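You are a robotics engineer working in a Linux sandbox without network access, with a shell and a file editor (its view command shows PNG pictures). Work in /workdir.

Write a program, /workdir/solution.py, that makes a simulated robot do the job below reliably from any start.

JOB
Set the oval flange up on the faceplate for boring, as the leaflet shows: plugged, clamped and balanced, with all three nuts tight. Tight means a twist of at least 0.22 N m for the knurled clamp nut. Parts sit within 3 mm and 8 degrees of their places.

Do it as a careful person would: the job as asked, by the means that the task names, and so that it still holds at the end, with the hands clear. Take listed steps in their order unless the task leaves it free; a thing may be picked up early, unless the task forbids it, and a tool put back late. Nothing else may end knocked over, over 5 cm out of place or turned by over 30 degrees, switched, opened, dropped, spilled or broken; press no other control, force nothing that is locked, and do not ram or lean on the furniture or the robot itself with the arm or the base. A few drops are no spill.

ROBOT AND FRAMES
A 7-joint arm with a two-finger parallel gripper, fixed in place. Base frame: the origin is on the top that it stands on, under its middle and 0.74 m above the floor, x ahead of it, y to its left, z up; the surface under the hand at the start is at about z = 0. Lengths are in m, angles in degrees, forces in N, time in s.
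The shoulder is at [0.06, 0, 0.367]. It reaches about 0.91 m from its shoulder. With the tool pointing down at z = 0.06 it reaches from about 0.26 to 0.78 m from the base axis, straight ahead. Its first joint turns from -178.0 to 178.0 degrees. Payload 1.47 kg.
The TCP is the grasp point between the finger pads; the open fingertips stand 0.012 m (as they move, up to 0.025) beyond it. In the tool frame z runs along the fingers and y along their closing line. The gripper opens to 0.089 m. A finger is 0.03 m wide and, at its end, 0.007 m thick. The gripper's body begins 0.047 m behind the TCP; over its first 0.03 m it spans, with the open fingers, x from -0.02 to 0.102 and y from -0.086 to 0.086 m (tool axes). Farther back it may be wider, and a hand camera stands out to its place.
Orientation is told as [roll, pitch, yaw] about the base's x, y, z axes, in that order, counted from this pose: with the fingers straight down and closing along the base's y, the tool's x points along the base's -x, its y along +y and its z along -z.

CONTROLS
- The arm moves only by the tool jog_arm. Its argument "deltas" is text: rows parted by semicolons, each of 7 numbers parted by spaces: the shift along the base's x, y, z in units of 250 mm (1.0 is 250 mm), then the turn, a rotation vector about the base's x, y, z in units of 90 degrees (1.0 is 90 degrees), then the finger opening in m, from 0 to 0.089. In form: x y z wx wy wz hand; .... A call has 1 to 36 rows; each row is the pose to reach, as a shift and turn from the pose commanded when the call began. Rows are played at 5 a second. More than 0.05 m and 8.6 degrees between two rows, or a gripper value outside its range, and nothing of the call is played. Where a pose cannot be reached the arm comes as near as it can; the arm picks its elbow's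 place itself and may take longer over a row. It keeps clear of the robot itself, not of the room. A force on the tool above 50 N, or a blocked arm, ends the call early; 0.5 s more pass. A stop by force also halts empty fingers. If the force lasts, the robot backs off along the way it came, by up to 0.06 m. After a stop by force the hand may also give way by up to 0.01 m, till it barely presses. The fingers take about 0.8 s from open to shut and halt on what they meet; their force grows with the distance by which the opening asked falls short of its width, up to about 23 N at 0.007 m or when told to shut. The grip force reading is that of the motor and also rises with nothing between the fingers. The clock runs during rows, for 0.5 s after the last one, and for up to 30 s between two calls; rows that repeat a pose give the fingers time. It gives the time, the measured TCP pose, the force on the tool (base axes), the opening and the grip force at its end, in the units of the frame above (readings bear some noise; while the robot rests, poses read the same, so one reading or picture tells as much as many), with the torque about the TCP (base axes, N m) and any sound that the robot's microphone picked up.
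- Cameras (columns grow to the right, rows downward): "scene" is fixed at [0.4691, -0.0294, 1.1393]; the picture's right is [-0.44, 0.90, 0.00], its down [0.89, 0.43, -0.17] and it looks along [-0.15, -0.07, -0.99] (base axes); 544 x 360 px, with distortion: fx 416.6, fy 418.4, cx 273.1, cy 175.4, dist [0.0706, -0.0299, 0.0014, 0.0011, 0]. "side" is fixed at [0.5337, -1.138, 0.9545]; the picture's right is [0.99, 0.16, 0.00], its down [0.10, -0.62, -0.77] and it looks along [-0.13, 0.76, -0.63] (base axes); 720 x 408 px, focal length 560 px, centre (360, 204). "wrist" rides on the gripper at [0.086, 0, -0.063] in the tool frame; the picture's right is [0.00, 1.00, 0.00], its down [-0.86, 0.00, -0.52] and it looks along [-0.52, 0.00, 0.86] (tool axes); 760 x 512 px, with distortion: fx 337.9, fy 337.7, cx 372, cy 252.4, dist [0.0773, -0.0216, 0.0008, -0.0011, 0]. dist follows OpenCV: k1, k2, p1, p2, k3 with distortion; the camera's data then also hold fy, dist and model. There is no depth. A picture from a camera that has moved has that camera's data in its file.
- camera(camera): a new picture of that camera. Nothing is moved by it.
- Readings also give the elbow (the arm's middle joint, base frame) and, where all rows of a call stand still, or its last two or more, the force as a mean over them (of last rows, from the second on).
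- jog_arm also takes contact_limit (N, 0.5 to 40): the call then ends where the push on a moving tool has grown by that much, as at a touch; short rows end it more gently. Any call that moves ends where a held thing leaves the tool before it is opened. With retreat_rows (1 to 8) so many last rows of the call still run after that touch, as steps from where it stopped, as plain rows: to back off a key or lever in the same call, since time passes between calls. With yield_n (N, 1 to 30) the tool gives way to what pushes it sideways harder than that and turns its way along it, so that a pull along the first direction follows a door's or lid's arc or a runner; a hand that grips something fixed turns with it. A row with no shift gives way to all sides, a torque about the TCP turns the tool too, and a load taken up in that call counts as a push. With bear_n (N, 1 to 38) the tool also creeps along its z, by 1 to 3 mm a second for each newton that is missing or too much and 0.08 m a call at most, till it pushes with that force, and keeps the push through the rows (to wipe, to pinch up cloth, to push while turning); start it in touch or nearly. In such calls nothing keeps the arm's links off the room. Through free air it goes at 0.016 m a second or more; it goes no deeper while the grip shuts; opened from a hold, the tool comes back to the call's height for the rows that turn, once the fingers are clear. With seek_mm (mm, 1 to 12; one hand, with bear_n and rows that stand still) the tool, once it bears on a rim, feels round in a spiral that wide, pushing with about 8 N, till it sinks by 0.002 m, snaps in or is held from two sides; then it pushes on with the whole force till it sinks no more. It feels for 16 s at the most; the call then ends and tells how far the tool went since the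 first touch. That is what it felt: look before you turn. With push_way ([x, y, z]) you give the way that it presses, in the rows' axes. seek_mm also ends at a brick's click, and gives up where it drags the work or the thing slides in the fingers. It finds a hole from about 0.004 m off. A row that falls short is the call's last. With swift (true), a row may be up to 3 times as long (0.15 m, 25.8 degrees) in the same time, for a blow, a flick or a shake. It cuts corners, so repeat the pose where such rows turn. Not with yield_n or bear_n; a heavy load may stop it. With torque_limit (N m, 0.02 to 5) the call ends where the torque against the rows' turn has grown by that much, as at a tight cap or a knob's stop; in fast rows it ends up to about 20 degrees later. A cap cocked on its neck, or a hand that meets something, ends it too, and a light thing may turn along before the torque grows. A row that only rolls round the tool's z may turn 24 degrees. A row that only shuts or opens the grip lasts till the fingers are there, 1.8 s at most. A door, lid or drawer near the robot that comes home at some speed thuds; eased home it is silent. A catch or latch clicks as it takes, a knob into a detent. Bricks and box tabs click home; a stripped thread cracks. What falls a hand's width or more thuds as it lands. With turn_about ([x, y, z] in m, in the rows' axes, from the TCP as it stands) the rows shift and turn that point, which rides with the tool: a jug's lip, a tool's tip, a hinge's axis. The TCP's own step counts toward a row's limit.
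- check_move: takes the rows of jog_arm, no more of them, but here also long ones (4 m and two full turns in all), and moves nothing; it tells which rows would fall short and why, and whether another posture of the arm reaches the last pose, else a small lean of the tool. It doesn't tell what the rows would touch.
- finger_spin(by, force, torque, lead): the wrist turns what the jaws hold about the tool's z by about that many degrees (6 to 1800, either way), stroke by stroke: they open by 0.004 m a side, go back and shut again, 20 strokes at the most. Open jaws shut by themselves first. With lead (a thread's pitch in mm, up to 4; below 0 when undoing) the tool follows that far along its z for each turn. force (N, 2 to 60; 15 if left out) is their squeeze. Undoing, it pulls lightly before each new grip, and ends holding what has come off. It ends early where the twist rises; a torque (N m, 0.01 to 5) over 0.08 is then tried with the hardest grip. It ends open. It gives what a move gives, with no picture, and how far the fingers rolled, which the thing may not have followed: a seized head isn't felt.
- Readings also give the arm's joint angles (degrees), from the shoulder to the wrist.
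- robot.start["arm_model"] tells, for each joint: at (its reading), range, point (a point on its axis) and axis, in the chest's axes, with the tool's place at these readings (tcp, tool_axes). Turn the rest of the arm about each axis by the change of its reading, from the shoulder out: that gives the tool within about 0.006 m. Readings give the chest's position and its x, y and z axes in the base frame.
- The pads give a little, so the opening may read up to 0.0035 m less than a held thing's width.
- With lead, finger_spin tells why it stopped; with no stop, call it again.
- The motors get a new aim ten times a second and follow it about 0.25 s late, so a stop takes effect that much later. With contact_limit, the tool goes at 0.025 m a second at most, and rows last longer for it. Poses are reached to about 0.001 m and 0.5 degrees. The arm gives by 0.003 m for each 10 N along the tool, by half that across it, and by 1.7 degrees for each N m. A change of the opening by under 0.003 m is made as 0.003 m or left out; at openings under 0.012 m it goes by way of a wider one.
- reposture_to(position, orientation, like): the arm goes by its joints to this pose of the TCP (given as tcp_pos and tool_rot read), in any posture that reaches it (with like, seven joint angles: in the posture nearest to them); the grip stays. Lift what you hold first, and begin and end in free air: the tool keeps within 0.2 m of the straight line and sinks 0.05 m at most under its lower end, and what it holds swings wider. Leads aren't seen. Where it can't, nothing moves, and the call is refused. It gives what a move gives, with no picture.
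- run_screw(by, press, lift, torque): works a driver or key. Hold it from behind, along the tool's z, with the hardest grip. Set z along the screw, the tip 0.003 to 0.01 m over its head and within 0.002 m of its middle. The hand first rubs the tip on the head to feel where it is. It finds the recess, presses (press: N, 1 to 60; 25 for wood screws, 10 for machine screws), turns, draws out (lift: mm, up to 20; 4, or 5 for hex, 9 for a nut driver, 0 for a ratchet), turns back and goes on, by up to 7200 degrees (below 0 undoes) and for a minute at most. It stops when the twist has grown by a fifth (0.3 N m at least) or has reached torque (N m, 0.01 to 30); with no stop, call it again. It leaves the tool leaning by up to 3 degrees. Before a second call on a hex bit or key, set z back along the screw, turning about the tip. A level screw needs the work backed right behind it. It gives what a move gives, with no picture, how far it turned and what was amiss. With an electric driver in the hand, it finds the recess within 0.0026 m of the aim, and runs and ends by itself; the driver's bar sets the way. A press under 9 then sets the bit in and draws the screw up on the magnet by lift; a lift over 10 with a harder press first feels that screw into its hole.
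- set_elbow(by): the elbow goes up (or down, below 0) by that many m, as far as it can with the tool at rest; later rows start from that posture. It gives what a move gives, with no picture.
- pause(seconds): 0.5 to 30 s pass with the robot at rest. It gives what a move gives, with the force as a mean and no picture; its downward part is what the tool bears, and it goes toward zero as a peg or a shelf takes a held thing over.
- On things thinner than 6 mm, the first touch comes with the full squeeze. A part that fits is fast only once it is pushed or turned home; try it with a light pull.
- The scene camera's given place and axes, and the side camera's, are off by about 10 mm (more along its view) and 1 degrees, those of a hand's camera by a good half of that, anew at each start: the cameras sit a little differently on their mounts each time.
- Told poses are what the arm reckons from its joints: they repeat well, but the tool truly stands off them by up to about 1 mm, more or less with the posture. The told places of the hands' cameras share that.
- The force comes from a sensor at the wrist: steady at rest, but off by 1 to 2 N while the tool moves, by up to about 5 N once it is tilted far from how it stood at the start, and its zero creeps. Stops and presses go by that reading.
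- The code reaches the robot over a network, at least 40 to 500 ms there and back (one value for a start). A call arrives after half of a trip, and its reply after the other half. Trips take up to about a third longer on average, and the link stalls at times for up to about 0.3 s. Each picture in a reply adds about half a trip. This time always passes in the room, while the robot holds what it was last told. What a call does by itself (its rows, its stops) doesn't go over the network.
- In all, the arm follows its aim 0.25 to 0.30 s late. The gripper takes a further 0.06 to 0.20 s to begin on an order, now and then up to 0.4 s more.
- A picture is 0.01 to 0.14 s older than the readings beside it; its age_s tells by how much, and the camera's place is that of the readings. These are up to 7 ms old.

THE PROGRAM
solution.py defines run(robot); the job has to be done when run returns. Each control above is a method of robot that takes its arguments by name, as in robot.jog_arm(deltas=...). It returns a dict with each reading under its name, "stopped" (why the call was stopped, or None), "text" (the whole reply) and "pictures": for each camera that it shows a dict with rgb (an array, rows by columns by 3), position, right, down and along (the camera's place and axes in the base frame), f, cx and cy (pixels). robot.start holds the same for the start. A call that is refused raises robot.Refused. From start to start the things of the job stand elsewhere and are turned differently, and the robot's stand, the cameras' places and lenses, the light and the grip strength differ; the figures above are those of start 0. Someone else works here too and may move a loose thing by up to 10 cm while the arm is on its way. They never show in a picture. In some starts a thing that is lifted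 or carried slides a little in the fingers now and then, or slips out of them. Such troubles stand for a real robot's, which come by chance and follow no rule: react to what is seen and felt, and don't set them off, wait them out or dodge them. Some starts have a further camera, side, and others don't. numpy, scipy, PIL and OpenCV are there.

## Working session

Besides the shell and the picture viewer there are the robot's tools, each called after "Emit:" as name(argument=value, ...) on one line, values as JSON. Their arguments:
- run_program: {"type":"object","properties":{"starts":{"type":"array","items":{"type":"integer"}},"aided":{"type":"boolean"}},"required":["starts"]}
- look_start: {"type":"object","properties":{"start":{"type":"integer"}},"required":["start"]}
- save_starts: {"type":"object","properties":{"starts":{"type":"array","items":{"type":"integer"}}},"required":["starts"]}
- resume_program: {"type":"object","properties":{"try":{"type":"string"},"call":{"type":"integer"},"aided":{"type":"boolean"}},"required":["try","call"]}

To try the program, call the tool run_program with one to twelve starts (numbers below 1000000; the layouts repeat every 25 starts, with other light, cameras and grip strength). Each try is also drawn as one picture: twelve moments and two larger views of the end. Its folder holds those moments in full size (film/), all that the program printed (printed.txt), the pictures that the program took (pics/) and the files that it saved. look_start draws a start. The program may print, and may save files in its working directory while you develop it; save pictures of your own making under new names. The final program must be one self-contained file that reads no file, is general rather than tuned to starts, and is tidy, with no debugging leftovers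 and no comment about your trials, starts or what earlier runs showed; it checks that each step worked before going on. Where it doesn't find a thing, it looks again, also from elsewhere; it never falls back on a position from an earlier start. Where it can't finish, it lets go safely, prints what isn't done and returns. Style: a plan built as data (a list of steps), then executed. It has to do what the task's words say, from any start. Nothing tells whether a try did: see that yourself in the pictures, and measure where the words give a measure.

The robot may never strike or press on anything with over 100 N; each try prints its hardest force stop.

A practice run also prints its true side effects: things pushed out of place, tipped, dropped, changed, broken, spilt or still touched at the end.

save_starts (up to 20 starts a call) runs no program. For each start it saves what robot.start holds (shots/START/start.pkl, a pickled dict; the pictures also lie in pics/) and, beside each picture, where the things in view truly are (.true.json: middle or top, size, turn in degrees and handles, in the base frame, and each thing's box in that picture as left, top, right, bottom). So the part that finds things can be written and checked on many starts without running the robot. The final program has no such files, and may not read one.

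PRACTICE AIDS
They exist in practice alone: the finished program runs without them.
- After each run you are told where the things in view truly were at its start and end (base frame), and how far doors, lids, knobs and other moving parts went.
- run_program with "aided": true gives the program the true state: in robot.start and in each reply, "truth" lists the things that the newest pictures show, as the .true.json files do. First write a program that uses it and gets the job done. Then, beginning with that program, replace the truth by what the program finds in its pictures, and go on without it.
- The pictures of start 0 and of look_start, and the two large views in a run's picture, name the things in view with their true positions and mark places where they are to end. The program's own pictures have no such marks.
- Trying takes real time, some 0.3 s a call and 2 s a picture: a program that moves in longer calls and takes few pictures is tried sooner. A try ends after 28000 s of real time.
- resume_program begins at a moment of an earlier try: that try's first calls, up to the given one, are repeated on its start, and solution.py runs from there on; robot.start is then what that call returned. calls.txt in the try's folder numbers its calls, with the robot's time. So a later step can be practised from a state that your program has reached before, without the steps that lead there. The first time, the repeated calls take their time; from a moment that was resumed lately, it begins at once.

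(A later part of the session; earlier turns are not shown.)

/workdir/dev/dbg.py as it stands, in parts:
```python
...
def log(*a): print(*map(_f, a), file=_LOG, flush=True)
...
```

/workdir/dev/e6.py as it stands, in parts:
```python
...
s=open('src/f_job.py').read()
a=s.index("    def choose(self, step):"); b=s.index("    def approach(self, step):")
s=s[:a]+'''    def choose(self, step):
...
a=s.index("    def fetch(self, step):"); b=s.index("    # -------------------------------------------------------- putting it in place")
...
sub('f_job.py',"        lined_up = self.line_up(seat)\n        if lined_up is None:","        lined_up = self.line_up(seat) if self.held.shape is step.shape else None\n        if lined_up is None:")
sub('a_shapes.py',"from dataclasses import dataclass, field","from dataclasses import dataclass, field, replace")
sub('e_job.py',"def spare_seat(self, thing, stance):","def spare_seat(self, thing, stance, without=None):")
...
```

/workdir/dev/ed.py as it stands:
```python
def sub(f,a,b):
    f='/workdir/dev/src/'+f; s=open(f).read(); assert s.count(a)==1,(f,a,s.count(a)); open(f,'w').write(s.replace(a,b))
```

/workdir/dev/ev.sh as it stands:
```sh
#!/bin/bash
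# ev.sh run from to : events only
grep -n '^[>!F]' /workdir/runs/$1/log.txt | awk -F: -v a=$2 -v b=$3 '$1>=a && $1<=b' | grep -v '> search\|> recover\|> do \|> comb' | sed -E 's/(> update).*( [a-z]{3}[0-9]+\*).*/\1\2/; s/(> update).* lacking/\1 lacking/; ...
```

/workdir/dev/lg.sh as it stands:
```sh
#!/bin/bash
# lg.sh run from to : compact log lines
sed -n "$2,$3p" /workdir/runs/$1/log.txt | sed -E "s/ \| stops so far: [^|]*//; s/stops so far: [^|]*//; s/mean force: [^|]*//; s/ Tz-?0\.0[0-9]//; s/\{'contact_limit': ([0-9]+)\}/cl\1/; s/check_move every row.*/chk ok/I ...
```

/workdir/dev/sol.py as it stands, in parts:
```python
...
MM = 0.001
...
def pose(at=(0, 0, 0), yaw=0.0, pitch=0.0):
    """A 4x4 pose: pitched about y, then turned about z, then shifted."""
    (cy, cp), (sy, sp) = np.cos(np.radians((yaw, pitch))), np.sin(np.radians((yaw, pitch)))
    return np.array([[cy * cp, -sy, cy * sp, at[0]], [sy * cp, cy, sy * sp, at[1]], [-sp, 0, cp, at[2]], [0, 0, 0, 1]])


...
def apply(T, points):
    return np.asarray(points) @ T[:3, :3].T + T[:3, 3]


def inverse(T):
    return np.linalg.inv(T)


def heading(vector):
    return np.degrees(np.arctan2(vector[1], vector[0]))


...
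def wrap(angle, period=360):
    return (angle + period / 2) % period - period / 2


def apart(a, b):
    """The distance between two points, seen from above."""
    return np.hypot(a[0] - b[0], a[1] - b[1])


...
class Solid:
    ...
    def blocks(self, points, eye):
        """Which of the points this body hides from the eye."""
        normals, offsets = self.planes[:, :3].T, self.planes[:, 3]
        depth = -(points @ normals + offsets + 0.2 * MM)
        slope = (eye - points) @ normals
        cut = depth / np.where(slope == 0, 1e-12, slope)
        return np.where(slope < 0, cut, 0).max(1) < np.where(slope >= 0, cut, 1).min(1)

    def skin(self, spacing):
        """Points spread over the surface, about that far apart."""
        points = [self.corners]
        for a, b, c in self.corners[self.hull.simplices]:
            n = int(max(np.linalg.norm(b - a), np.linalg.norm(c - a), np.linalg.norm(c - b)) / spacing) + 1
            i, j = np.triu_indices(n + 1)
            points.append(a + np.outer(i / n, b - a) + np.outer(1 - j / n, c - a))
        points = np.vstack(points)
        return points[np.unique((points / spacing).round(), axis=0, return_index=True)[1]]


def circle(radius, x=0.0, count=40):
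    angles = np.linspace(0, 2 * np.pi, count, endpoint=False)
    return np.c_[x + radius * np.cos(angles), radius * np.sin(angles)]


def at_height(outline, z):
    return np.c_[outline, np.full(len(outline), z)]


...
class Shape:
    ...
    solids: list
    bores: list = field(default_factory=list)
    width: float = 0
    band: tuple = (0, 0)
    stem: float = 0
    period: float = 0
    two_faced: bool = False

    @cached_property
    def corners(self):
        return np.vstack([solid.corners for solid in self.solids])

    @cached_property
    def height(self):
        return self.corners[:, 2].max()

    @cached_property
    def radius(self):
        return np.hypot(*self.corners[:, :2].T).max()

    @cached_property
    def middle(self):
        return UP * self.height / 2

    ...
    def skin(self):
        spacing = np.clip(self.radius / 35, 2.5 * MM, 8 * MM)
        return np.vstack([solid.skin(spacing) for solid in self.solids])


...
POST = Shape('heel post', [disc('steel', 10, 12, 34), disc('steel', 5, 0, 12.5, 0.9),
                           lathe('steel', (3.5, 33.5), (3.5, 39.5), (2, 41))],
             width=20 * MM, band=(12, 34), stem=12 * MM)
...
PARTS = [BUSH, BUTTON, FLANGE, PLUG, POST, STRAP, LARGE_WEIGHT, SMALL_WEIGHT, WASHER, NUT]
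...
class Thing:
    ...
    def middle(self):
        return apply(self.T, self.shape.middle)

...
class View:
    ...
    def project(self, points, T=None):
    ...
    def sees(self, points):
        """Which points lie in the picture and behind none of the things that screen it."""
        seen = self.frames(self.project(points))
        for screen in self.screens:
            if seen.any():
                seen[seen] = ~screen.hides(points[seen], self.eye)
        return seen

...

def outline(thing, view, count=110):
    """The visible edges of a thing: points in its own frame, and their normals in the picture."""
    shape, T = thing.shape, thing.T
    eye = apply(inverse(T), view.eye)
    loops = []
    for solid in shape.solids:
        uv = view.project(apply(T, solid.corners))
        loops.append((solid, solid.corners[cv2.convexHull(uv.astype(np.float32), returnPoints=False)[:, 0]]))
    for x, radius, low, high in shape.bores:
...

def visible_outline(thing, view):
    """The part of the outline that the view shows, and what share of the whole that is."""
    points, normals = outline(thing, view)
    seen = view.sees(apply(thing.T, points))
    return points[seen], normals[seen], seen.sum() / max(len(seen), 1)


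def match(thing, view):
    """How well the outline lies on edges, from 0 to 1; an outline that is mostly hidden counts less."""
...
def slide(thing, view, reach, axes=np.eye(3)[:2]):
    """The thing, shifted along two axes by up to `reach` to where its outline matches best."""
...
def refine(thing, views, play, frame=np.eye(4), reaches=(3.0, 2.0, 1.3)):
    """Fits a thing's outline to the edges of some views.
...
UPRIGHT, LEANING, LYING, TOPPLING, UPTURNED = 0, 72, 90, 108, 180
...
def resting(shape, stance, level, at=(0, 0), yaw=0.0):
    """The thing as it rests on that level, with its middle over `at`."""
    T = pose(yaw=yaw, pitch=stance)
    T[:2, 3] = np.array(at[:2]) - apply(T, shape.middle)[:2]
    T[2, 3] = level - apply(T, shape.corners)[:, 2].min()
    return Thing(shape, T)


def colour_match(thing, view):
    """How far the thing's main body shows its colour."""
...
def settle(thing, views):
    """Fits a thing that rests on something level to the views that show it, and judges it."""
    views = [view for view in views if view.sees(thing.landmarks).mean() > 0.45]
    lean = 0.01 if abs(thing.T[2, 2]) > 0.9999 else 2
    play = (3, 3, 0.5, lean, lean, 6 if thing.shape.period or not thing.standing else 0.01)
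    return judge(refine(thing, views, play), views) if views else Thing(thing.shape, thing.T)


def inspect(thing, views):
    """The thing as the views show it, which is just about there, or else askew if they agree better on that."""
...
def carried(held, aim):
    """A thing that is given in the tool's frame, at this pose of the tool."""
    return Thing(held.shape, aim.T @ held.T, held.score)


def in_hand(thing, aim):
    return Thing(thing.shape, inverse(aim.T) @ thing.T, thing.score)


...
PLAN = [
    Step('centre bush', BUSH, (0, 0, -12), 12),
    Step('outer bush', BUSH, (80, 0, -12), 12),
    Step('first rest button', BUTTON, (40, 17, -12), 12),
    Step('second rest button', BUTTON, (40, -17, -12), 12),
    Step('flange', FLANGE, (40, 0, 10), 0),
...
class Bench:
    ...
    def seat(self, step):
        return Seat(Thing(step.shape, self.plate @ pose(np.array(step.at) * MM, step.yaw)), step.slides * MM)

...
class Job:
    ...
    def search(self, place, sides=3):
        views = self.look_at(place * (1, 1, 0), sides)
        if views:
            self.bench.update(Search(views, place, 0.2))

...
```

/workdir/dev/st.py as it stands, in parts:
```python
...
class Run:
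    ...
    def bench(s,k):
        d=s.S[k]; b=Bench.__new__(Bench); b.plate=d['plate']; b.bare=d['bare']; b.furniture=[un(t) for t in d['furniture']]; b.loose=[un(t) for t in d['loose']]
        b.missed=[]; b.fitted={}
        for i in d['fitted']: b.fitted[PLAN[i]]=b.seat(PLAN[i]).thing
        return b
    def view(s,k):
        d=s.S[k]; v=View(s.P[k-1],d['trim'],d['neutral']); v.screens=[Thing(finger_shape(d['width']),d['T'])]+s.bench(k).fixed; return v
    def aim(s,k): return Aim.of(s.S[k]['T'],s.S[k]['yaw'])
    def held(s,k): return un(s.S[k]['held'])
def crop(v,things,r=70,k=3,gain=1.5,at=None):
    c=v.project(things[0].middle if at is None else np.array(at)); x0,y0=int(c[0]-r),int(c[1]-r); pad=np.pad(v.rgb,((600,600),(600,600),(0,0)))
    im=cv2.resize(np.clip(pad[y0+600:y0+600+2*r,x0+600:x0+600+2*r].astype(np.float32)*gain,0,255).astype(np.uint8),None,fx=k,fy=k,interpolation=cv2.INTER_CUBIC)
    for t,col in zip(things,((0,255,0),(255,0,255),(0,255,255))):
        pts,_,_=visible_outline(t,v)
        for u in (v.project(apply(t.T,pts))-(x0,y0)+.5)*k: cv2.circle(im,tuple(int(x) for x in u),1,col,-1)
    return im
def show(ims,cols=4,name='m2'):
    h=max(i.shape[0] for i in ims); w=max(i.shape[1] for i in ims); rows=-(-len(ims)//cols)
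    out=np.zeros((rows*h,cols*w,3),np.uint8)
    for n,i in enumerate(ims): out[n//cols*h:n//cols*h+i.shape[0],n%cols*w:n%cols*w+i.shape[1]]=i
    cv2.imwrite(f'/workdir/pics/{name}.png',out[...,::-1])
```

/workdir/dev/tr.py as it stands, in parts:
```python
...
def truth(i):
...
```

```bash
cd /workdir/dev; ./ev.sh 015_start105 1420 1500 | grep -v update | head -24; echo ------; ./ev.sh 015_start105 91 700 | uniq -f1 | grep -v "update lacking" | head -70
```

```text
1461:> choose second strap = Grasp(6.4 clamp([391.3 -62.1 4.8] z[0, 0, 1.0] y151) Aim([391.3 -62.1 24.3] y331 tw341 p0.0) o60) 
1466:> recognise clamp([388.8 -63.6 4.7] z[0, 0, 1.0] y180 s0.50) = clamp([388.8 -63.6 4.7] z[0, 0, 1.0] y180 s0.50) 
1470:> fetch second strap clamp([0 0 19.4] z[0, 0, -1.0] y0) 
1471:> line_up seatB 
1472:> line_up seatB 
1473:> line_up seatB 
1474:! put_down Trouble the part cannot be put down
1480:> line_up seatB 
1481:> line_up seatB 
1482:> line_up seatB 
1483:! put_down Trouble the part cannot be put down
1487:> line_up seatB 
1488:> line_up seatB 
1489:> line_up seatB 
1490:! put_down Trouble the part cannot be put down
1494:> line_up seatB 
1495:> line_up seatB 
1496:> line_up seatB 
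1497:! put_down Trouble the part cannot be put down
------
91:FORCED DROP rest button [95.8 -309.0 127.3]
104:> update but70*
107:> choose first rest button = Grasp(4.7 button([497.1 -35.8 10.6] z[0, 0, 1.0] y-0 s0.69) Aim([499.0 -32.6 37.8] y240 tw244 p-10.0) o30) cpu6
112:> recognise button([497.1 -35.8 10.6] z[0, 0, 1.0] y-0 s0.69) = button([497.6 -36.2 10.6] z[0, 0, 1.0] y-0 s0.73) 
116:> fetch first rest button button([1.0 0 27.4] z[-0.17, 0, -0.98] y60) cpu7
120:> measure_hold button([-2.7 0.7 28.6] z[0.5, 0, -0.87] y63 s0.53) 
124:> measure_hold button([1.0 0.6 28.0] z[-0.17, 0.01, -0.99] y60 s0.56) 
128:> measure_hold button([-1.9 0.7 29.2] z[0.37, 0, -0.93] y62 s0.52) 
132:> measure_hold button([1.0 0.6 27.9] z[-0.17, 0, -0.99] y60 s0.63) 
136:> measure_hold button([-1.9 0.8 29.0] z[0.37, 0, -0.93] y62 s0.57) 
140:> measure_hold button([0.9 0.5 28.0] z[-0.17, 0, -0.99] y60 s0.65) 
141:> line_up seat cpu3
145:> measure_hold button([0.9 0.6 28.3] z[-0.17, 0, -0.99] y60 s0.80) 
146:> line_up seatB = Aim([56.8 -472.5 39.0] y149 tw240 p-9.8) 0.0mm 
148:> lower Aim([56.8 -472.5 39.0] y149 tw240 p-9.8) 0.0mm 4 = 0.3mm 
161:> update but63*
163:> put_down 
164:> choose first rest button = Grasp(3.3 button([53.5 -470.9 11.2] z[0, 0, 1.0] y-0 s0.85) Aim([53.5 -470.9 38.7] y90 tw181 p0.0) o30) 
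169:> recognise button([53.5 -470.9 11.2] z[0, 0, 1.0] y-0 s0.85) 
170:! fetch first rest button Trouble the rest button is not where it was
181:> update but65*
184:> choose first rest button = Grasp(6.1 button([20.8 -546.5 7.9] z[-0.36, -0.88, 0.32] y-113 s0.76) Aim([15.8 -558.6 30.0] y68 tw162 p-20.0) o30) cpu2
189:> recognise button([20.8 -546.5 7.9] z[-0.36, -0.88, 0.32] y-113 s0.76) = button([21.1 -546.2 7.8] z[-0.37, -0.87, 0.32] y-114 s0.91) 
193:> fetch first rest button button([-4.7 0 25.2] z[0.78, 0, -0.62] y0) cpu2
194:> line_up seat 
198:> measure_hold button([-6.5 0.5 26.9] z[0.78, 0, -0.63] y0 s0.94) 
199:> line_up seatB = Aim([37.0 -466.0 33.0] y164 tw257 p51.1) 0.0mm 
201:> lower Aim([37.0 -466.0 33.0] y164 tw257 p51.1) 0.0mm 4 = -2.0mm 
214:> update but64*
216:> put_down 
217:> choose first rest button = Grasp(3.3 button([54.0 -471.2 11.1] z[0, 0, 1.0] y0 s0.73) Aim([54.0 -471.2 38.6] y90 tw181 p0.0) o30) 
222:> recognise button([54.0 -471.2 11.1] z[0, 0, 1.0] y0 s0.73) = button([53.9 -471.3 11.0] z[0, 0, 1.0] y0 s0.83) 
226:! fetch first rest button Trouble the rest button has left the fingers
237:> update but65*
240:> choose first rest button = Grasp(3.3 button([54.7 -470.4 11.2] z[0, 0, 1.0] y0 s0.73) Aim([54.7 -470.4 38.7] y90 tw181 p0.0) o30) 
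245:> recognise button([54.7 -470.4 11.2] z[0, 0, 1.0] y0 s0.73) = button([54.4 -470.4 11.1] z[0, 0, 1.0] y0 s0.81) 
249:> fetch first rest button button([0 0 27.5] z[0, 0, -1.0] y-90) 
253:> measure_hold button([0 0.6 29.4] z[0, 0, -1.0] y-90 s0.55) 
254:> line_up seat = Aim([240.9 -339.7 74.4] y165 tw227 p0.1) 0.0mm 
256:> lower Aim([240.9 -339.7 74.4] y165 tw227 p0.1) 0.0mm 6 = 0.1mm 
260:> inspect 1 off [-0.1 -0.4 0] tilt0 s0.67
261:> check first rest button = True 
263:> choose second rest button = Grasp(3.8 button([94.9 -329.8 9.3] z[0, 0, 1.0] y23) Aim([94.9 -329.8 27.7] y23 tw107 p0.0) o37) 
269:> recognise button([96.4 -328.4 9.2] z[0.05, -1.0, 0.02] y-86 s0.65) = button([96.2 -328.5 9.1] z[0.08, -1.0, 0.02] y-88 s0.62) 
273:> fetch second rest button button([0 0 18.4] z[0, 0, -1.0] y180) 
274:FORCED DROP rest button [94.8 -330.0 116.7]
290:> choose second rest button = Grasp(3.8 button([32.0 -310.4 11.0] z[0, 0, 1.0] y-0 s0.73) Aim([32.0 -310.4 38.5] y80 tw175 p0.0) o30) 
295:> recognise button([32.0 -310.4 11.0] z[0, 0, 1.0] y-0 s0.73) = button([29.4 -312.9 11.0] z[0, 0, 1.0] y-0 s0.56) 
299:! fetch second rest button Trouble the fingers missed the rest button
310:> update but77*
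313:> choose second rest button = Grasp(3.5 button([30.4 -307.7 11.1] z[0, 0, 1.0] y-166) Aim([30.4 -307.7 26.6] y14 tw109 p0.0) o30) 
319:> recognise button([30.4 -307.7 11.1] z[0, 0, -1.0] y-180 s0.77) = button([30.5 -307.6 11.0] z[0, 0, -1.0] y180 s0.68) 
323:> fetch second rest button button([0 0 15.5] z[0, 0, -1.0] y-0) 
327:> measure_hold button([-0.6 0.7 15.7] z[0.01, 0, -1.0] y-0 s0.66) 
328:> line_up seatB = Aim([52.8 -453.8 26.7] y14 tw105 p0.5) 0.0mm 
330:> lower Aim([52.8 -453.8 26.7] y14 tw105 p0.5) 0.0mm 4 = 0.4mm 
342:> update but74*
344:> put_down cpu7
345:> choose second rest button = Grasp(3.0 button([53.0 -452.7 11.4] z[0, 0, 1.0] y-143) Aim([53.0 -452.7 26.9] y37 tw128 p0.0) o30) 
351:> recognise button([53.0 -452.7 11.4] z[0, 0, -1.0] y180 s0.74) = button([52.9 -452.8 11.3] z[0, 0, -1.0] y180 s0.74) 
355:> fetch second rest button button([0 0 15.5] z[0, 0, -1.0] y0) 
359:> measure_hold button([-0.5 0.6 15.8] z[0.01, 0, -1.0] y-0 s0.64) 
360:> line_up seatB = Aim([53.2 -471.7 26.8] y44 tw135 p0.4) 0.0mm 
362:> lower Aim([53.2 -471.7 26.8] y44 tw135 p0.4) 0.0mm 4 = 0.1mm 
374:> update but64*
376:> put_down cpu7
377:> choose second rest button = Grasp(3.0 button([53.1 -471.8 11.4] z[0, 0, 1.0] y-159) Aim([53.1 -471.8 26.9] y21 tw112 p0.0) o30) 
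383:> recognise button([53.1 -471.8 11.4] z[0, 0, -1.0] y-180 s0.64) = button([53.2 -471.9 11.3] z[0, 0, -1.0] y180 s0.72) 
387:> fetch second rest button button([0 0 15.5] z[0, 0, -1.0] y-0) 
391:> measure_hold button([-0.3 0.7 16.5] z[0.01, 0, -1.0] y-0 s0.66) 
```

```bash
cd /workdir/dev; cat > t26.py <<'E'
"""flip discrimination: single recognise views and multi views"""
from st import *
import re,glob,collections
def flipped(thing): return resting(thing.shape, UPTURNED*thing.upright, thing.skin[:,2].min(), thing.middle)
out=collections.defaultdict(list)
for run in sorted(glob.glob('/workdir/runs/015_*'))+sorted(glob.glob('/workdir/runs/014_*'))[:6]:
    run=run.split('/')[-1]
    try: R=Run(run)
    except Exception: continue
    pic=0; pics=[]
    for n,l in enumerate(open(f'/workdir/runs/{run}/log.txt')):
        if m:=re.search(r'# \d+ pic (\d+)',l): pic=int(m[1])
        if (m:=re.match(r'> recognise (\w+)\(\[([^]]*)\] z\[([^]]*)\].* = \w+\(',l)) and m[1] in('bush','button','nut','plug') and pic in R.S:
            at=np.array(m[2].split(),float)*MM; b=R.bench(pic); t=min(b.loose,key=lambda t:np.linalg.norm(t.middle-at))
            if not t.standing: continue
            v=R.view(pic); v.screens+=[o for o in b.loose if o is not t]
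            up=t if t.upright else flipped(t); a=settle(slide(up,v,0.008),[v]); o=settle(slide(flipped(up),v,0.008),[v])
            out[m[1]].append((round(o.score-a.score,2),round(a.score,2),run[-3:],n+1,'' if t.upright else '*'))
for k,v in out.items(): v.sort(reverse=True); print(k,len(v),v[:9],'median',v[len(v)//2][0])
E
python3 t26.py; ./ev.sh 015_start107 690 775 170 | grep -i 'nut' | head -20
```

```text
bush 23 [(-0.38, 0.8, '104', 74, ''), (-0.4, 0.7, '105', 54, ''), (-0.41, 0.73, '106', 54, ''), (-0.44, 0.87, '107', 54, ''), (-0.45, 0.9, '111', 31, ''), (-0.45, 0.88, '104', 51, ''), (-0.45, 0.83, '102', 32, ''), (-0.45, 0.8, 't59', 31, ''), (-0.45, 0.79, 't59', 53, '')] median -0.47
button 41 [(0.28, 0.44, '105', 574, '*'), (0.27, 0.46, '105', 383, '*'), (0.26, 0.46, '105', 510, '*'), (0.26, 0.46, '105', 415, '*'), (0.25, 0.47, '105', 478, '*'), (0.25, 0.42, '105', 640, '*'), (0.24, 0.44, '105', 319, '*'), (0.23, 0.53, '105', 446, '*'), (0.23, 0.52, '105', 606, '*')] median -0.32
plug 24 [(-0.4, 0.71, 't59', 166, ''), (-0.4, 0.66, '106', 417, ''), (-0.46, 0.7, '108', 244, ''), (-0.48, 0.68, '108', 197, ''), (-0.49, 0.69, '108', 217, ''), (-0.51, 0.76, '107', 290, ''), (-0.53, 0.67, '106', 440, ''), (-0.54, 0.83, '102', 186, ''), (-0.54, 0.8, '105', 763, '')] median -0.55
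nut 29 [(0.07, 0.74, '107', 761, ''), (-0.34, 0.98, 't76', 484, ''), (-0.34, 0.98, '110', 759, ''), (-0.38, 0.98, '110', 696, ''), (-0.41, 0.92, '108', 555, ''), (-0.43, 0.95, 't76', 426, ''), (-0.46, 0.85, '106', 1078, ''), (-0.47, 0.93, '107', 701, ''), (-0.47, 0.86, 't59', 433, '')] median -0.5
696:> choose first clamp nut = Grasp(1.9 nut([440.8 -403.3 9.3] z[0, 0, 1.0] y0 s0.94) Aim([440.8 -403.3 29.5] y130 tw177 p0.0) o42) 
701:> recognise nut([440.8 -403.3 9.3] z[0, 0, 1.0] y0 s0.94) = nut([440.5 -403.6 9.4] z[0, 0, 1.0] y0 s0.93) 
705:> fetch first clamp nut nut([0 0 20.2] z[0, 0, -1.0] y-50) 
709:> measure_hold nut([0.2 0.4 19.9] z[0.01, 0, -1.0] y-50 s0.82) 
714:> measure_hold nut([0.5 0.5 20.0] z[0.01, 0, -1.0] y-50 s0.87) 
724:> check first clamp nut = True 
726:> choose second clamp nut = Grasp(1.8 nut([537.6 -268.2 9.0] z[0, 0, 1.0] y-0 s0.93) Aim([537.6 -268.2 29.2] y150 tw179 p0.0) o42) 
731:> recognise nut([537.6 -268.2 9.0] z[0, 0, 1.0] y-0 s0.93) = nut([537.6 -268.2 9.2] z[0, 0, 1.0] y0 s0.93) 
735:> fetch second clamp nut nut([0 0 20.2] z[0, 0, -1.0] y-30) 
739:> measure_hold nut([-0.1 0.5 19.6] z[0, 0, -1.0] y-30 s0.80) 
744:> measure_hold nut([0 0.4 19.6] z[0, 0, -1.0] y-30 s0.84) 
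754:> check second clamp nut = True 
756:> choose weight nut = Grasp(1.9 nut([589.5 -184.5 8.9] z[0, 0, 1.0] y0 s0.89) Aim([589.5 -184.5 29.1] y160 tw179 p0.0) o42) 
761:> recognise nut([589.5 -184.5 8.9] z[0, 0, 1.0] y0 s0.89) = nut([592.9 -185.5 9.0] z[0, 0, 1.0] y-0 s0.74) 
765:> fetch weight nut nut([0 0 20.2] z[0, 0, -1.0] y-20) 
769:> measure_hold nut([0 0.8 23.6] z[0, 0, -1.0] y-20 s0.47) 
773:> measure_hold nut([-0.1 0.9 23.8] z[0, 0, -1.0] y-20 s0.50) 
```

```bash
cd /workdir/dev; python3 - <<'E'
import re,glob,numpy as np
for f in sorted(glob.glob('/workdir/runs/015_*/log.txt')):
    g=None; out=[]; low=[]
    for n,l in enumerate(open(f)):
        m=re.search(r'^> (fetch|measure_hold).*= None (\w+)\(\[([^]]*)\] z\[([^]]*)\] y\S+ s([\d.]+)',l)
        if l.startswith('> lower'): touched=True
        if not m: continue
        z=np.array(m[4].split(','),float); p=np.array(m[3].split(),float)
        if m[1]=='fetch': g=z; gp=p; touched=False; continue
        a=np.degrees(np.arccos(np.clip(z@g/np.linalg.norm(z)/np.linalg.norm(g),-1,1)))
        if a>6 or np.linalg.norm(p-gp)>3.5: out.append(f'{n+1}:{m[2]} {a:.0f}deg {np.linalg.norm(p-gp):.1f}mm s{m[5]}'+('T' if touched else ''))
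        if float(m[5])<0.5: low.append(m[2]+m[5])
    print(f[-16:-8],out,low)
E
./ev.sh 015_start108 1 900 190 | grep -B8 -A8 'does not go in' | head -40
```

```text
start102 ['106:button 32deg 3.3mm s0.67'] []
start104 ['378:weight 0deg 4.5mm s0.88', '382:weight 0deg 4.5mm s0.88'] []
start105 ['120:button 40deg 4.0mm s0.53', '128:button 32deg 3.5mm s0.52', '136:button 32deg 3.4mm s0.57'] []
start106 [] ['post0.00', 'post0.45']
start107 ['656:washer 7deg 0.5mm s0.84', '773:nut 0deg 3.7mm s0.50'] ['nut0.47']
start108 ['322:post 16deg 6.7mm s0.37T', '326:post 16deg 6.7mm s0.37T', '336:post 9deg 4.9mm s0.44T'] ['post0.00', 'post0.00', 'post0.37', 'post0.37', 'post0.44']
start110 [] ['post0.49']
start111 [] []
```

```bash
cd /workdir/dev; ./lg.sh 015_start108 293 346 175 | grep -v 'chk ok' | sed -E 's/ q [-0-9 ]+//'
```

```text
> lower Aim([439.8 358.4 72.5] y270 tw227 p0.0) 0.0mm 6 = 10.2mm 
 # 200 jog 3 cl14 t375 [440.3 358.5 82.3] F [-0.8 0.6 0.7] w19.6| stopped in row 3: touch
> lower Aim([439.8 358.4 72.5] y270 tw227 p0.0) 0.0mm 14 = 9.8mm 
 # 201 jog 4 {'bear_n': 5, 'seek_mm': 3, 'push_way': [0, 0, -1]} t392 [439.0 359.2 81.7] F [0.8 0.0 4.2] w19.6| the tool went since the first touch:
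 # 202 jog 4 {'yield_n': 2} t394 [439.0 359.0 81.7] F [1.0 0.5 1.1] w19.6
> feel_in Aim([439.8 358.4 72.5] y270 tw227 p0.0) = 9.2mm 
 # 203 jog 3 cl15 t397 [439.1 359.1 131.2] F [0.2 0.1 -0.4] w19.6
 # 204 jog 10 t400 [386.4 264.0 339.5] F [-0.4 0.2 0.0] w19.6
 # 205 rep 1 t401 [386.7 264.4 339.6] F [-0.2 0.4 0.0] w19.6
> recover first heel post the heel post does not go in = None 
 # 207 jog 11 t404 [446.4 355.9 97.0] F [-0.2 0.2 0.0] w19.6
 # 208 pic 48
> measure_hold = None post([-9.0 -0.0 18.0] z[0.0, 0.0, -1.0] y90 s0.00) 
> line_up seat = Aim([446.2 356.0 72.5] y225 tw182 p0.0) 0.0mm 
 # 209 jog 3 cl6 t407 [446.7 356.2 81.5] F [-0.9 -0.1 1.2] w19.6| stopped in row 2: touch
> lower Aim([446.2 356.0 72.5] y225 tw182 p0.0) 0.0mm 6 = 9.0mm 
 # 210 jog 3 cl14 t409 [446.5 356.0 81.0] F [0.0 0.2 -0.3] w19.6| stopped in row 3: touch
> lower Aim([446.2 356.0 72.5] y225 tw182 p0.0) 0.0mm 14 = 8.5mm 
 # 211 jog 4 {'bear_n': 5, 'seek_mm': 3, 'push_way': [0, 0, -1]} t415 [446.5 354.8 81.4] F [-0.5 0.0 1.3] w19.6| the tool went since the first touch: [
 # 212 jog 4 {'yield_n': 2} t417 [446.7 355.0 81.4] F [-0.8 0.1 1.2] w19.6
> feel_in Aim([446.2 356.0 72.5] y225 tw182 p0.0) = 8.9mm 
 # 213 jog 3 cl15 t420 [446.6 355.0 131.2] F [-0.4 0.0 -0.2] w19.6
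 # 214 jog 9 t422 [386.5 264.1 339.5] F [-0.2 -0.1 -0.4] w19.6
 # 215 rep 1 t423 [386.6 264.3 339.3] F [-0.4 0.0 -0.3] w19.6
> recover first heel post the heel post does not go in = None 
 # 217 jog 11 t427 [445.7 355.8 97.4] F [-0.5 0.3 -0.2] w19.6
 # 218 pic 49
> measure_hold = None post([-9.7 -0.4 24.7] z[0.28, 0.0, -0.96] y90 s0.37) 
 # 220 jog 7 t430 [441.2 352.0 105.0] F [0.0 0.6 -0.1] w19.6
 # 221 pic 50
> measure_hold = None post([-9.7 -0.4 24.7] z[0.28, 0.0, -0.96] y90 s0.37) 
> line_up seat = Aim([441.1 351.5 80.9] y255 tw212 p16.2) 0.0mm 
 # 222 jog 3 cl6 t432 [441.8 351.9 94.3] F [-0.8 0.0 0.9] w19.6| stopped in row 2: touch
> lower Aim([441.1 351.5 80.9] y255 tw212 p16.2) 0.0mm 6 = 13.4mm 
 # 223 jog 3 cl14 t434 [441.1 351.0 94.0] F [-0.3 0.1 0.0] w19.6| stopped in row 2: touch
> lower Aim([441.1 351.5 80.9] y255 tw212 p16.2) 0.0mm 14 = 13.1mm 
 # 224 jog 4 {'bear_n': 5, 'seek_mm': 3, 'push_way': [0, 0, -1]} t442 [440.5 347.7 86.5] F [-0.4 0.5 0.8] w19.6| the tool went since the first touch:
 # 225 jog 4 {'yield_n': 2} t443 [440.2 347.8 86.6] F [-1.0 0.7 0.9] w19.6
> feel_in Aim([441.1 351.5 80.9] y255 tw212 p16.2) = 5.7mm 
 # 226 pic 51
> measure_hold = None post([-4.5 -0.3 20.0] z[0.16, 0.0, -0.99] y90 s0.44) 
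> is_over seat = True 
 # 227 jog 2 t446 [440.5 347.9 86.7] F [-0.3 0.4 0.5] w25.5
 # 228 jog 3 cl15 t449 [436.3 332.1 144.0] F [-0.9 0.6 0.1] w25.5
 # 229 pic 52
> inspect 1 off [0.0 -0.2 0.2] tilt0 s0.49
 # 231 jog 20 t454 [435.9 354.7 229.4] F [-0.7 0.3 0.4] w0.0
 # 232 pic 53
 # 234 jog 15 t459 [434.8 344.6 227.9] F [-0.8 0.0 -0.4] w0.0
```

```bash
cd /workdir/dev; ./ev.sh 015_start108 270 293 200; cat > t25.py <<'E'
from st import *
R=Run('015_start108'); ims=[]
for k in (46,47,48,49):
    v=R.view(k); h=R.held(k); ts=[carried(h,R.aim(k))] if h else [t for t in R.bench(k).loose if t.shape is POST][:1]
    if not h: ts=[min((t for t in R.bench(k).loose if t.shape is POST),key=lambda t:apart(t.middle,R.aim(k).at))]
    ims.append(crop(v,ts,80,2,1.3)); print(k,match(ts[0],v),visible_outline(ts[0],v)[2])
show(ims,4)
E
python3 t25.py
```

```text
271:> update lacking [] 
273:> choose first heel post = Grasp(2.3 post([388.0 396.7 20.7] z[0, 0, 1.0] y-0 s0.74) Aim([388.0 405.7 38.7] y270 tw219 p0.0) o32) 
278:> recognise post([388.0 396.7 20.7] z[0, 0, 1.0] y-0 s0.74) = post([388.0 397.0 20.8] z[0, 0, 1.0] y0 s0.74) 
282:> fetch first heel post post([-9.0 0 18.0] z[0, 0, -1.0] y90) 
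284:FORCED DROP heel post [419.0 387.3 94.6]
290:> measure_hold post([-9.0 0 18.0] z[0, 0, -1.0] y90) 
291:> line_up seat = Aim([439.8 358.4 72.5] y270 tw227 p0.0) 0.0mm 
293:> lower Aim([439.8 358.4 72.5] y270 tw227 p0.0) 0.0mm 6 = 10.2mm 
46 0.7264113343803827 1.0
47 -0.015688776855272216 0.6625
48 0.05615832770819265 0.625
49 0.0919335852170611 0.6419753086419753
```

View /workdir/pics/m2.png

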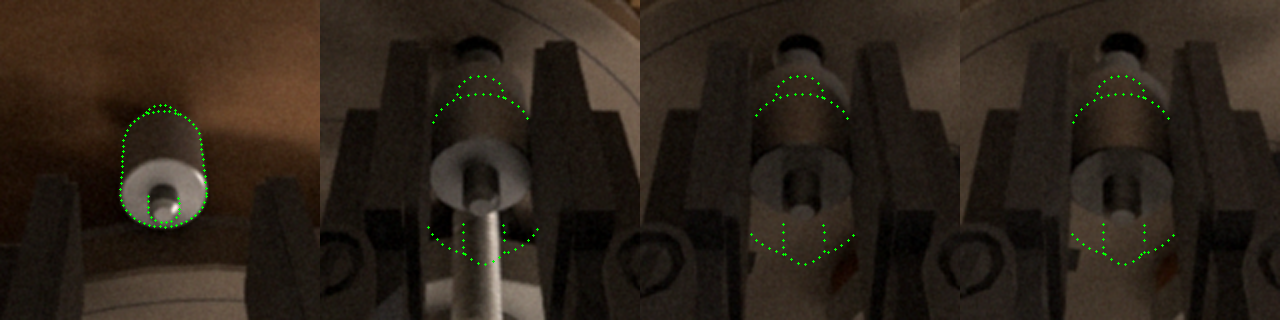

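```bash
cd /workdir/dev; n=$(grep -n 'second heel post' ../runs/015_start106/log.txt | head -1 | cut -d: -f1); ./ev.sh 015_start106 $((n-1)) $((n+230)) 190 | grep -v 'update lacking \[\]' | head -36; for r in 107 108; do n=$(grep -n 'fingers missed' ../runs/015_start$r/log.txt | head -1 | cut -d: -f1); echo == $r; ./lg.sh 015_start$r $((n-10)) $((n)) 190 | grep -v 'chk\|pic' | sed -E 's/ q [-0-9 ]+//'; done
```

```text
515:> choose second heel post = Grasp(2.8 post([288.8 5.4 20.7] z[0, 0, 1.0] y-0 s0.59) Aim([291.2 3.4 40.9] y140 tw139 p-10.0) o32) 
521:> recognise post([288.8 5.4 20.7] z[0, 0, 1.0] y-0 s0.59) 
522:! fetch second heel post Trouble the heel post is not where it was
566:> update lacking ['heel post'] cpu6
578:> choose second heel post = Grasp(2.8 post([288.8 4.2 20.5] z[0, 0, 1.0] y-0 s0.51) Aim([291.9 4.7 40.7] y190 tw189 p-10.0) o32) 
583:> recognise post([288.8 4.2 20.5] z[0, 0, 1.0] y-0 s0.51) = post([287.6 5.4 20.5] z[0, 0, 1.0] y-0 s0.47) 
586:! fetch second heel post Trouble the fingers missed the heel post
606:> update lacking ['heel post'] cpu8
614:> update lacking ['heel post'] cpu4
622:> update lacking ['heel post'] cpu4
630:> update lacking ['heel post'] cpu6
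642:> choose second heel post = Grasp(3.4 post([287.2 14.7 28.5] z[0, 0, 1.0] y-0 s0.61) Aim([288.8 12.0 48.7] y120 tw117 p-10.0) o32) cpu2
648:> recognise post([287.2 14.7 28.5] z[0, 0, 1.0] y-0 s0.61) 
649:! fetch second heel post Trouble the heel post is not where it was
663:> choose second heel post = Grasp(2.6 post([288.1 5.9 38.6] z[0, 0, 1.0] y-0 s0.64) Aim([291.2 5.4 58.8] y170 tw169 p-10.0) o32) 
668:> recognise post([288.1 5.9 38.6] z[0, 0, 1.0] y-0 s0.64) 
669:! fetch second heel post Trouble the heel post is not where it was
689:> update lacking ['heel post'] cpu7
705:> update lacking ['heel post'] cpu4
713:> update lacking ['heel post'] cpu6
725:> choose second heel post = Grasp(2.8 post([288.8 4.0 20.5] z[0, 0, 1.0] y-0 s0.46) Aim([291.5 2.4 40.7] y150 tw149 p-10.0) o32) 
731:> recognise post([288.8 4.0 20.5] z[0, 0, 1.0] y-0 s0.46) = post([288.8 4.0 20.5] z[0, 0, 1.0] y-0 s0.46) 
735:> fetch second heel post post([0.4 0 20.5] z[-0.17, 0, -0.98] y-30) 
737:FORCED DROP heel post [344.5 -86.1 130.0]
== 107
> do outer bush = None cpu2
> choose first rest button = Grasp(3.6 button([563.9 14.4 10.5] z[-0.0, -0.0, 1.0] y-0 s0.86) Aim([563.9 14.4 38.0] y210 tw208 p0.0) o30) 
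 # 52 jog 13 t115 [564.0 15.6 123.1] F [-0.1 0.1 0.2] w28.8
 # 53 jog 2 t116 [564.3 15.0 83.6] F [0.0 0.0 0.1] w28.8
> recognise button([563.9 14.4 10.5] z[-0.0, -0.0, 1.0] y-0 s0.86) = button([563.2 13.9 10.4] z[0.0, -0.0, 1.0] y0 s0.78) 
 # 55 jog 3 cl5 t119 [563.8 14.0 36.8] F [-0.3 0.0 0.1] w28.8
 # 56 jog 2 t120 [563.7 13.9 37.1] F [-0.4 -0.1 0.0] w0.0
 # 57 jog 2 t122 [563.7 13.9 37.0] F [-0.2 -0.1 0.0] w30.0
! fetch first rest button Trouble the fingers missed the rest button
== 108
> search [329.8 349.9 160.0] = None 
> recover flange the oval flange has left the fingers = None 
> choose flange = Grasp(3.2 flange([277.6 465.8 13.8] z[-0.0, 0.0, 1.0] y172 s0.74) Aim([278.7 459.7 36.8] y280 tw215 p20.0) o44) cpu2
 # 100 jog 9 t192 [283.4 430.3 116.5] F [-0.3 0.6 0.7] w43.7
 # 101 jog 2 t194 [280.7 443.0 81.9] F [-0.1 0.2 0.7] w43.7
> recognise flange([277.6 465.8 13.8] z[-0.0, 0.0, 1.0] y172 s0.74) = flange([277.3 464.9 13.9] z[-0.0, 0.0, 1.0] y172 s0.68) 
 # 103 jog 3 cl5 t197 [278.9 458.7 39.6] F [-0.7 -0.1 1.1] w43.1| stopped in row 3: touch
 # 104 jog 2 t198 [278.8 458.7 39.6] F [-0.5 0.5 1.1] w43.7
! fetch flange Trouble the fingers missed the oval flange
```

```bash
cd /workdir/dev; sed -n '515,585p' ../runs/015_start106/log.txt | grep -o 'pic [0-9]*' | tr '\n' ' '; cat > t25.py <<'E'
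from st import *
import re
R=Run('015_start106'); ims=[]
L=open('/workdir/runs/015_start106/log.txt').read().split('\n')[514:585]
ks=[int(m[1]) for l in L if (m:=re.search(r'pic (\d+)',l))]
t=resting(POST,0,0,(0.2885,0.0055))
for k in ks:
    v=R.view(k)
    if v.sees(t.landmarks).mean()>.3 and len(ims)<10: ims.append(crop(v,[t],60 if k in(ks[0],ks[-1]) else 30,2 if k in(ks[0],ks[-1]) else 4,2)); print(k,round(match(t,v),2),round(colour_match(t,v),2),end='; ')
show(ims,5)
E
python3 t25.py
```

```text
pic 92 pic 93 pic 94 pic 95 pic 96 pic 97 pic 98 pic 99 pic 100 pic 101 pic 102 pic 103 pic 104 pic 105 pic 106 92 0.41 0.45; 93 0.63 0.68; 94 0.48 0.49; 95 0.59 0.7; 96 0.56 0.5; 97 0.54 0.46; 98 0.52 0.5; 99 0.5 0.43; 100 0.53 0.52; 101 0.6 0.61; 
```

View /workdir/pics/m2.png

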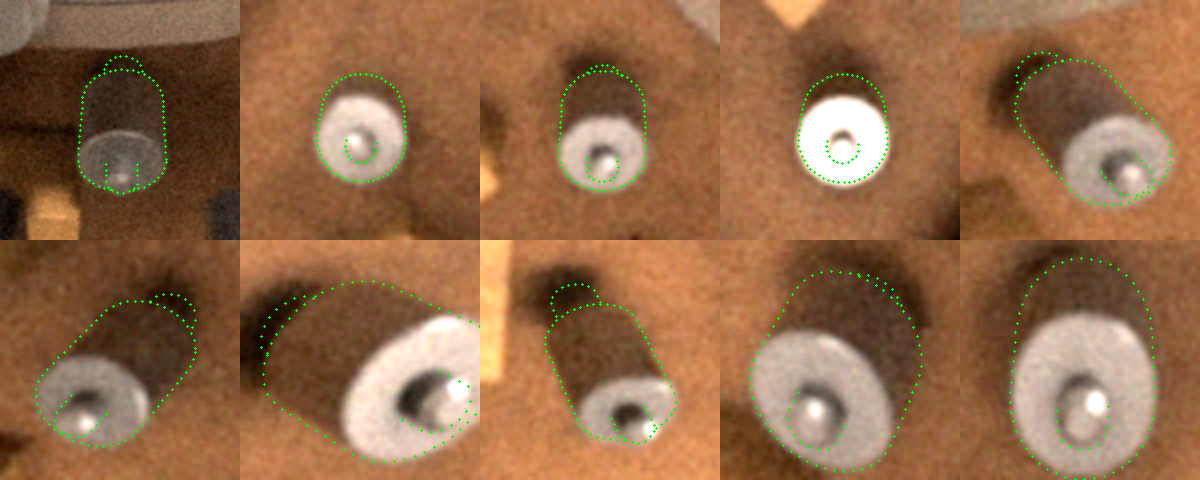

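```bash
cd /workdir/dev; cp sol.py sol_015.py; python3 - <<'E'
from ed import sub
sub('a_shapes.py','''    def skin(self, spacing):
        """Points spread''','''    @cached_property
    def rims(self):
        """The corners around the top face and around the bottom face, each with the way that the face looks."""
        heights = self.corners[:, 2]
        return [(self.corners[side * heights == (side * heights).max()], side) for side in (1, -1)]

    def skin(self, spacing):
        """Points spread''')
sub('a_shapes.py','''    @cached_property
    def bulk(self):''','''    @cached_property
    def heart(self):
        """The middle of what has the main body's colour."""
        corners = np.vstack([solid.corners for solid in self.solids if solid.colour == self.solids[0].colour])
        return (corners.min(0) + corners.max(0)) / 2

    @cached_property
    def bulk(self):''')
s=open('src/b_view.py').read()
i=s.index('def outline('); j=s.index('def visible_outline')
s=s[:i]+'''def edge_lines(thing, view):
    """A thing's edges as lines through points of its own frame, each with its body.

    They are the silhouettes, the mouths of the bores, and the near side of the main body's rim.
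    """
    shape, eye = thing.shape, apply(inverse(thing.T), view.eye)

    def faces(point, side):
        return side * (eye - point)[2] > 0.3 * np.linalg.norm(eye - point)

    for solid in shape.solids:
        order = cv2.convexHull(np.float32(view.project(apply(thing.T, solid.corners))), returnPoints=False)[:, 0]
        yield solid, solid.corners[np.r_[order, order[0]]]
    for x, radius, low, high in shape.bores:
        for z, side in ((high, 1), (low, -1)):
            mouth = at_height(circle(radius, x, 24), z)[np.r_[:24, 0]] * MM
            if faces(mouth.mean(0), side):
                yield min(shape.solids, key=lambda s: (mouth @ s.planes[:, :3].T + s.planes[:, 3]).max()), mouth
    for rim, side in shape.solids[0].rims * (not shape.period):
        near = np.argsort(wrap(heading(rim.T) - heading(eye)))[len(rim) // 4 + 1:-(len(rim) // 4 + 1)]
        if faces(rim.mean(0), side) and np.hypot(*eye[:2]) > 0.25 * abs(eye[2]):
            yield shape.solids[0], rim[near]


def outline(thing, view, count=110):
    """The visible edges of a thing: points in its own frame, and their normals in the picture."""
    eye = apply(inverse(thing.T), view.eye)
    owners, lines = zip(*edge_lines(thing, view))
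    runs = [np.diff(view.project(apply(thing.T, line)), axis=0) for line in lines]
    lengths = [np.r_[0, np.linalg.norm(run, axis=1).cumsum()] + 1e-9 * np.arange(len(run) + 1) for run in runs]
    spacing = max(sum(length[-1] for length in lengths) / count, 1.0)
    points, normals = [], []
    for owner, line, run, length in zip(owners, lines, runs, lengths):
        stations = np.arange(spacing / 2, length[-1], spacing)
        index = np.searchsorted(length, stations) - 1
        span = np.diff(length)[index, None]
        here = line[index] + (line[index + 1] - line[index]) * (stations[:, None] - length[index, None]) / span
        free = np.ones(len(here), bool)
        for solid in thing.shape.solids:
            if solid is not owner and len(here):
                free &= ~solid.blocks(here, eye)
        points.append(here[free])
        normals.append((run[index, ::-1] * (1, -1) / span)[free])
    return np.vstack(points), np.vstack(normals)


'''+s[j:]
s=s.replace("shape.solids[0].rims * (not shape.period)","shape.solids[0].rims * (shape in PARTS and not shape.period)")
open('src/b_view.py','w').write(s)
E
./build.sh dbg.py wrap.py
cat > t27.py <<'E'
"""scores in recognise views and held views: old vs new outline"""
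import sys,importlib,re,glob,collections,json
sys.modules['sol']=importlib.import_module(sys.argv[1])
from st import *
out=collections.defaultdict(list); err=collections.defaultdict(list)
import tr
for run in sorted(glob.glob('/workdir/runs/015_*')):
    run=run.split('/')[-1]; R=Run(run); T=tr.truth(int(run[9:])%25)
    pic=0
    for n,l in enumerate(open(f'/workdir/runs/{run}/log.txt')):
        if m:=re.search(r'# \d+ pic (\d+)',l): pic=int(m[1])
        if (m:=re.match(r'> recognise (\w+)\(\[([^]]*)\] z\[([^]]*)\]',l)) and m[1] not in('clamp','flange'):
            at=np.array(m[2].split(),float)*MM; b=R.bench(pic); t=min(b.loose,key=lambda t:np.linalg.norm(t.middle-at))
            v=R.view(pic); v.screens+=[o for o in b.loose if o is not t]; a=settle(slide(t,v,0.005),[v])
            if a.score>.3: out[m[1]].append(a.score); err[m[1]].append(apart(a.middle,t.middle)*1000)
        if (m:=re.match(r'> measure_hold  = None (\w+)',l)) and m[1] not in('clamp','flange'):
            aim=R.aim(pic); th=carried(R.held(pic),aim); v=R.view(pic); level=pose(th.band_middle,aim.yaw)
            a=refine(th,[v],(0.7,0.8,1.5,0.3,1,1.5),level); out['held '+m[1]].append(a.score); err['held '+m[1]].append(abs(in_hand(a,aim).middle[0]-R.held(pic).middle[0])*1000)
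        if m:=re.match(r'> check (.*) = True',l):
            st=[s for s in PLAN if s.what==m[1]][0]
            if not st.shape.period:
                a=inspect(R.bench(pic).seat(st).thing,[R.view(pic)]); k='seat '+st.shape.name.split()[-1]; out[k].append(a.score); err[k].append(np.linalg.norm(a.middle-R.bench(pic).seat(st).thing.middle)*1000)
for k in sorted(out): print(k,len(out[k]),np.percentile(out[k],(5,25,50)).round(2),'d',np.percentile(err[k],(50,90)).round(2))
E
python3 t27.py sol_015 > o1.txt 2>&1 & python3 t27.py sol > o2.txt 2>&1; wait; paste o1.txt o2.txt | expand -t 52
```

```text
bush 17 [0.71 0.76 0.8 ] d [0.43 0.7 ]              bush 17 [0.67 0.69 0.76] d [0.47 0.7 ]
button 45 [0.58 0.68 0.73] d [0.35 0.83]            button 45 [0.54 0.64 0.72] d [0.38 0.92]
held bush 16 [0.68 0.72 0.75] d [0.28 0.43]         held bush 16 [0.65 0.71 0.72] d [0.15 0.35]
held button 44 [0.   0.33 0.6 ] d [0.15 0.32]       held button 44 [-0.05  0.26  0.51] d [0.12 0.26]
held nut 33 [0.31 0.72 0.77] d [0.12 0.37]          held nut 33 [0.35 0.7  0.76] d [0.11 0.37]
held plug 16 [0.63 0.73 0.77] d [0.18 0.6 ]         held plug 16 [0.61 0.66 0.71] d [0.18 0.56]
held post 19 [0.08 0.28 0.58] d [0.11 0.36]         held post 19 [0.05 0.26 0.59] d [0.12 0.42]
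held washer 18 [0.54 0.58 0.62] d [0.17 0.33]       held washer 18 [0.5  0.55 0.62] d [0.17 0.34]
held weight 13 [0.55 0.81 0.85] d [0.15 0.52]       held weight 13 [0.47 0.74 0.79] d [0.12 0.42]
nut 21 [0.85 0.89 0.92] d [0.45 0.95]               nut 21 [0.79 0.82 0.87] d [0.45 0.94]
plug 25 [0.66 0.74 0.78] d [0.41 1.26]              plug 25 [0.63 0.72 0.77] d [0.41 1.28]
post 22 [0.43 0.64 0.69] d [0.45 0.97]              post 22 [0.43 0.64 0.67] d [0.55 1.12]
seat bush 16 [0.84 0.88 0.9 ] d [0.47 0.69]         seat bush 16 [0.75 0.79 0.82] d [0.49 0.7 ]
seat button 16 [0.66 0.71 0.74] d [0.44 0.67]       seat button 16 [0.58 0.63 0.66] d [0.39 0.7 ]
seat nut 14 [0.87 0.88 0.89] d [0.79 0.98]          seat nut 14 [0.79 0.81 0.83] d [0.58 0.76]
seat plug 15 [0.86 0.94 0.96] d [0.6  1.05]         seat plug 15 [0.81 0.88 0.89] d [0.63 1.02]
seat post 14 [0.62 0.73 0.77] d [0.48 0.75]         seat post 14 [0.62 0.73 0.8 ] d [0.46 0.75]
seat washer 17 [0.69 0.72 0.78] d [0.77 1.11]       seat washer 17 [0.63 0.73 0.76] d [0.72 0.99]
seat weight 12 [0.72 0.78 0.9 ] d [0.87 1.  ]       seat weight 12 [0.65 0.71 0.84] d [0.83 1.14]
washer 21 [0.76 0.79 0.87] d [0.38 0.95]            washer 21 [0.72 0.79 0.82] d [0.55 0.94]
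weight 18 [0.9  0.92 0.94] d [0.48 0.86]            weight 18 [0.83 0.87 0.89] d [0.48 0.89]
```

```bash
cd /workdir/dev; cat > t25.py <<'E'
from st import *
import re
ims=[]
for run in ('015_start110','015_start106'):
  R=Run(run); seen=set(); pic=0
  for n,l in enumerate(open(f'/workdir/runs/{run}/log.txt')):
        if m:=re.search(r'# \d+ pic (\d+)',l): pic=int(m[1])
        if (m:=re.match(r'> recognise (\w+)\(\[([^]]*)\] z\[([^]]*)\]',l)) and m[1] in('bush','button','post','nut') and m[1] not in seen:
            seen.add(m[1]); at=np.array(m[2].split(),float)*MM; b=R.bench(pic); t=min(b.loose,key=lambda t:np.linalg.norm(t.middle-at))
            v=R.view(pic); a=settle(slide(t,v,0.005),[v]); ims.append(crop(v,[a],50,3,1.6))
show(ims,4)
E
python3 t25.py
```

```text
(no output)
```

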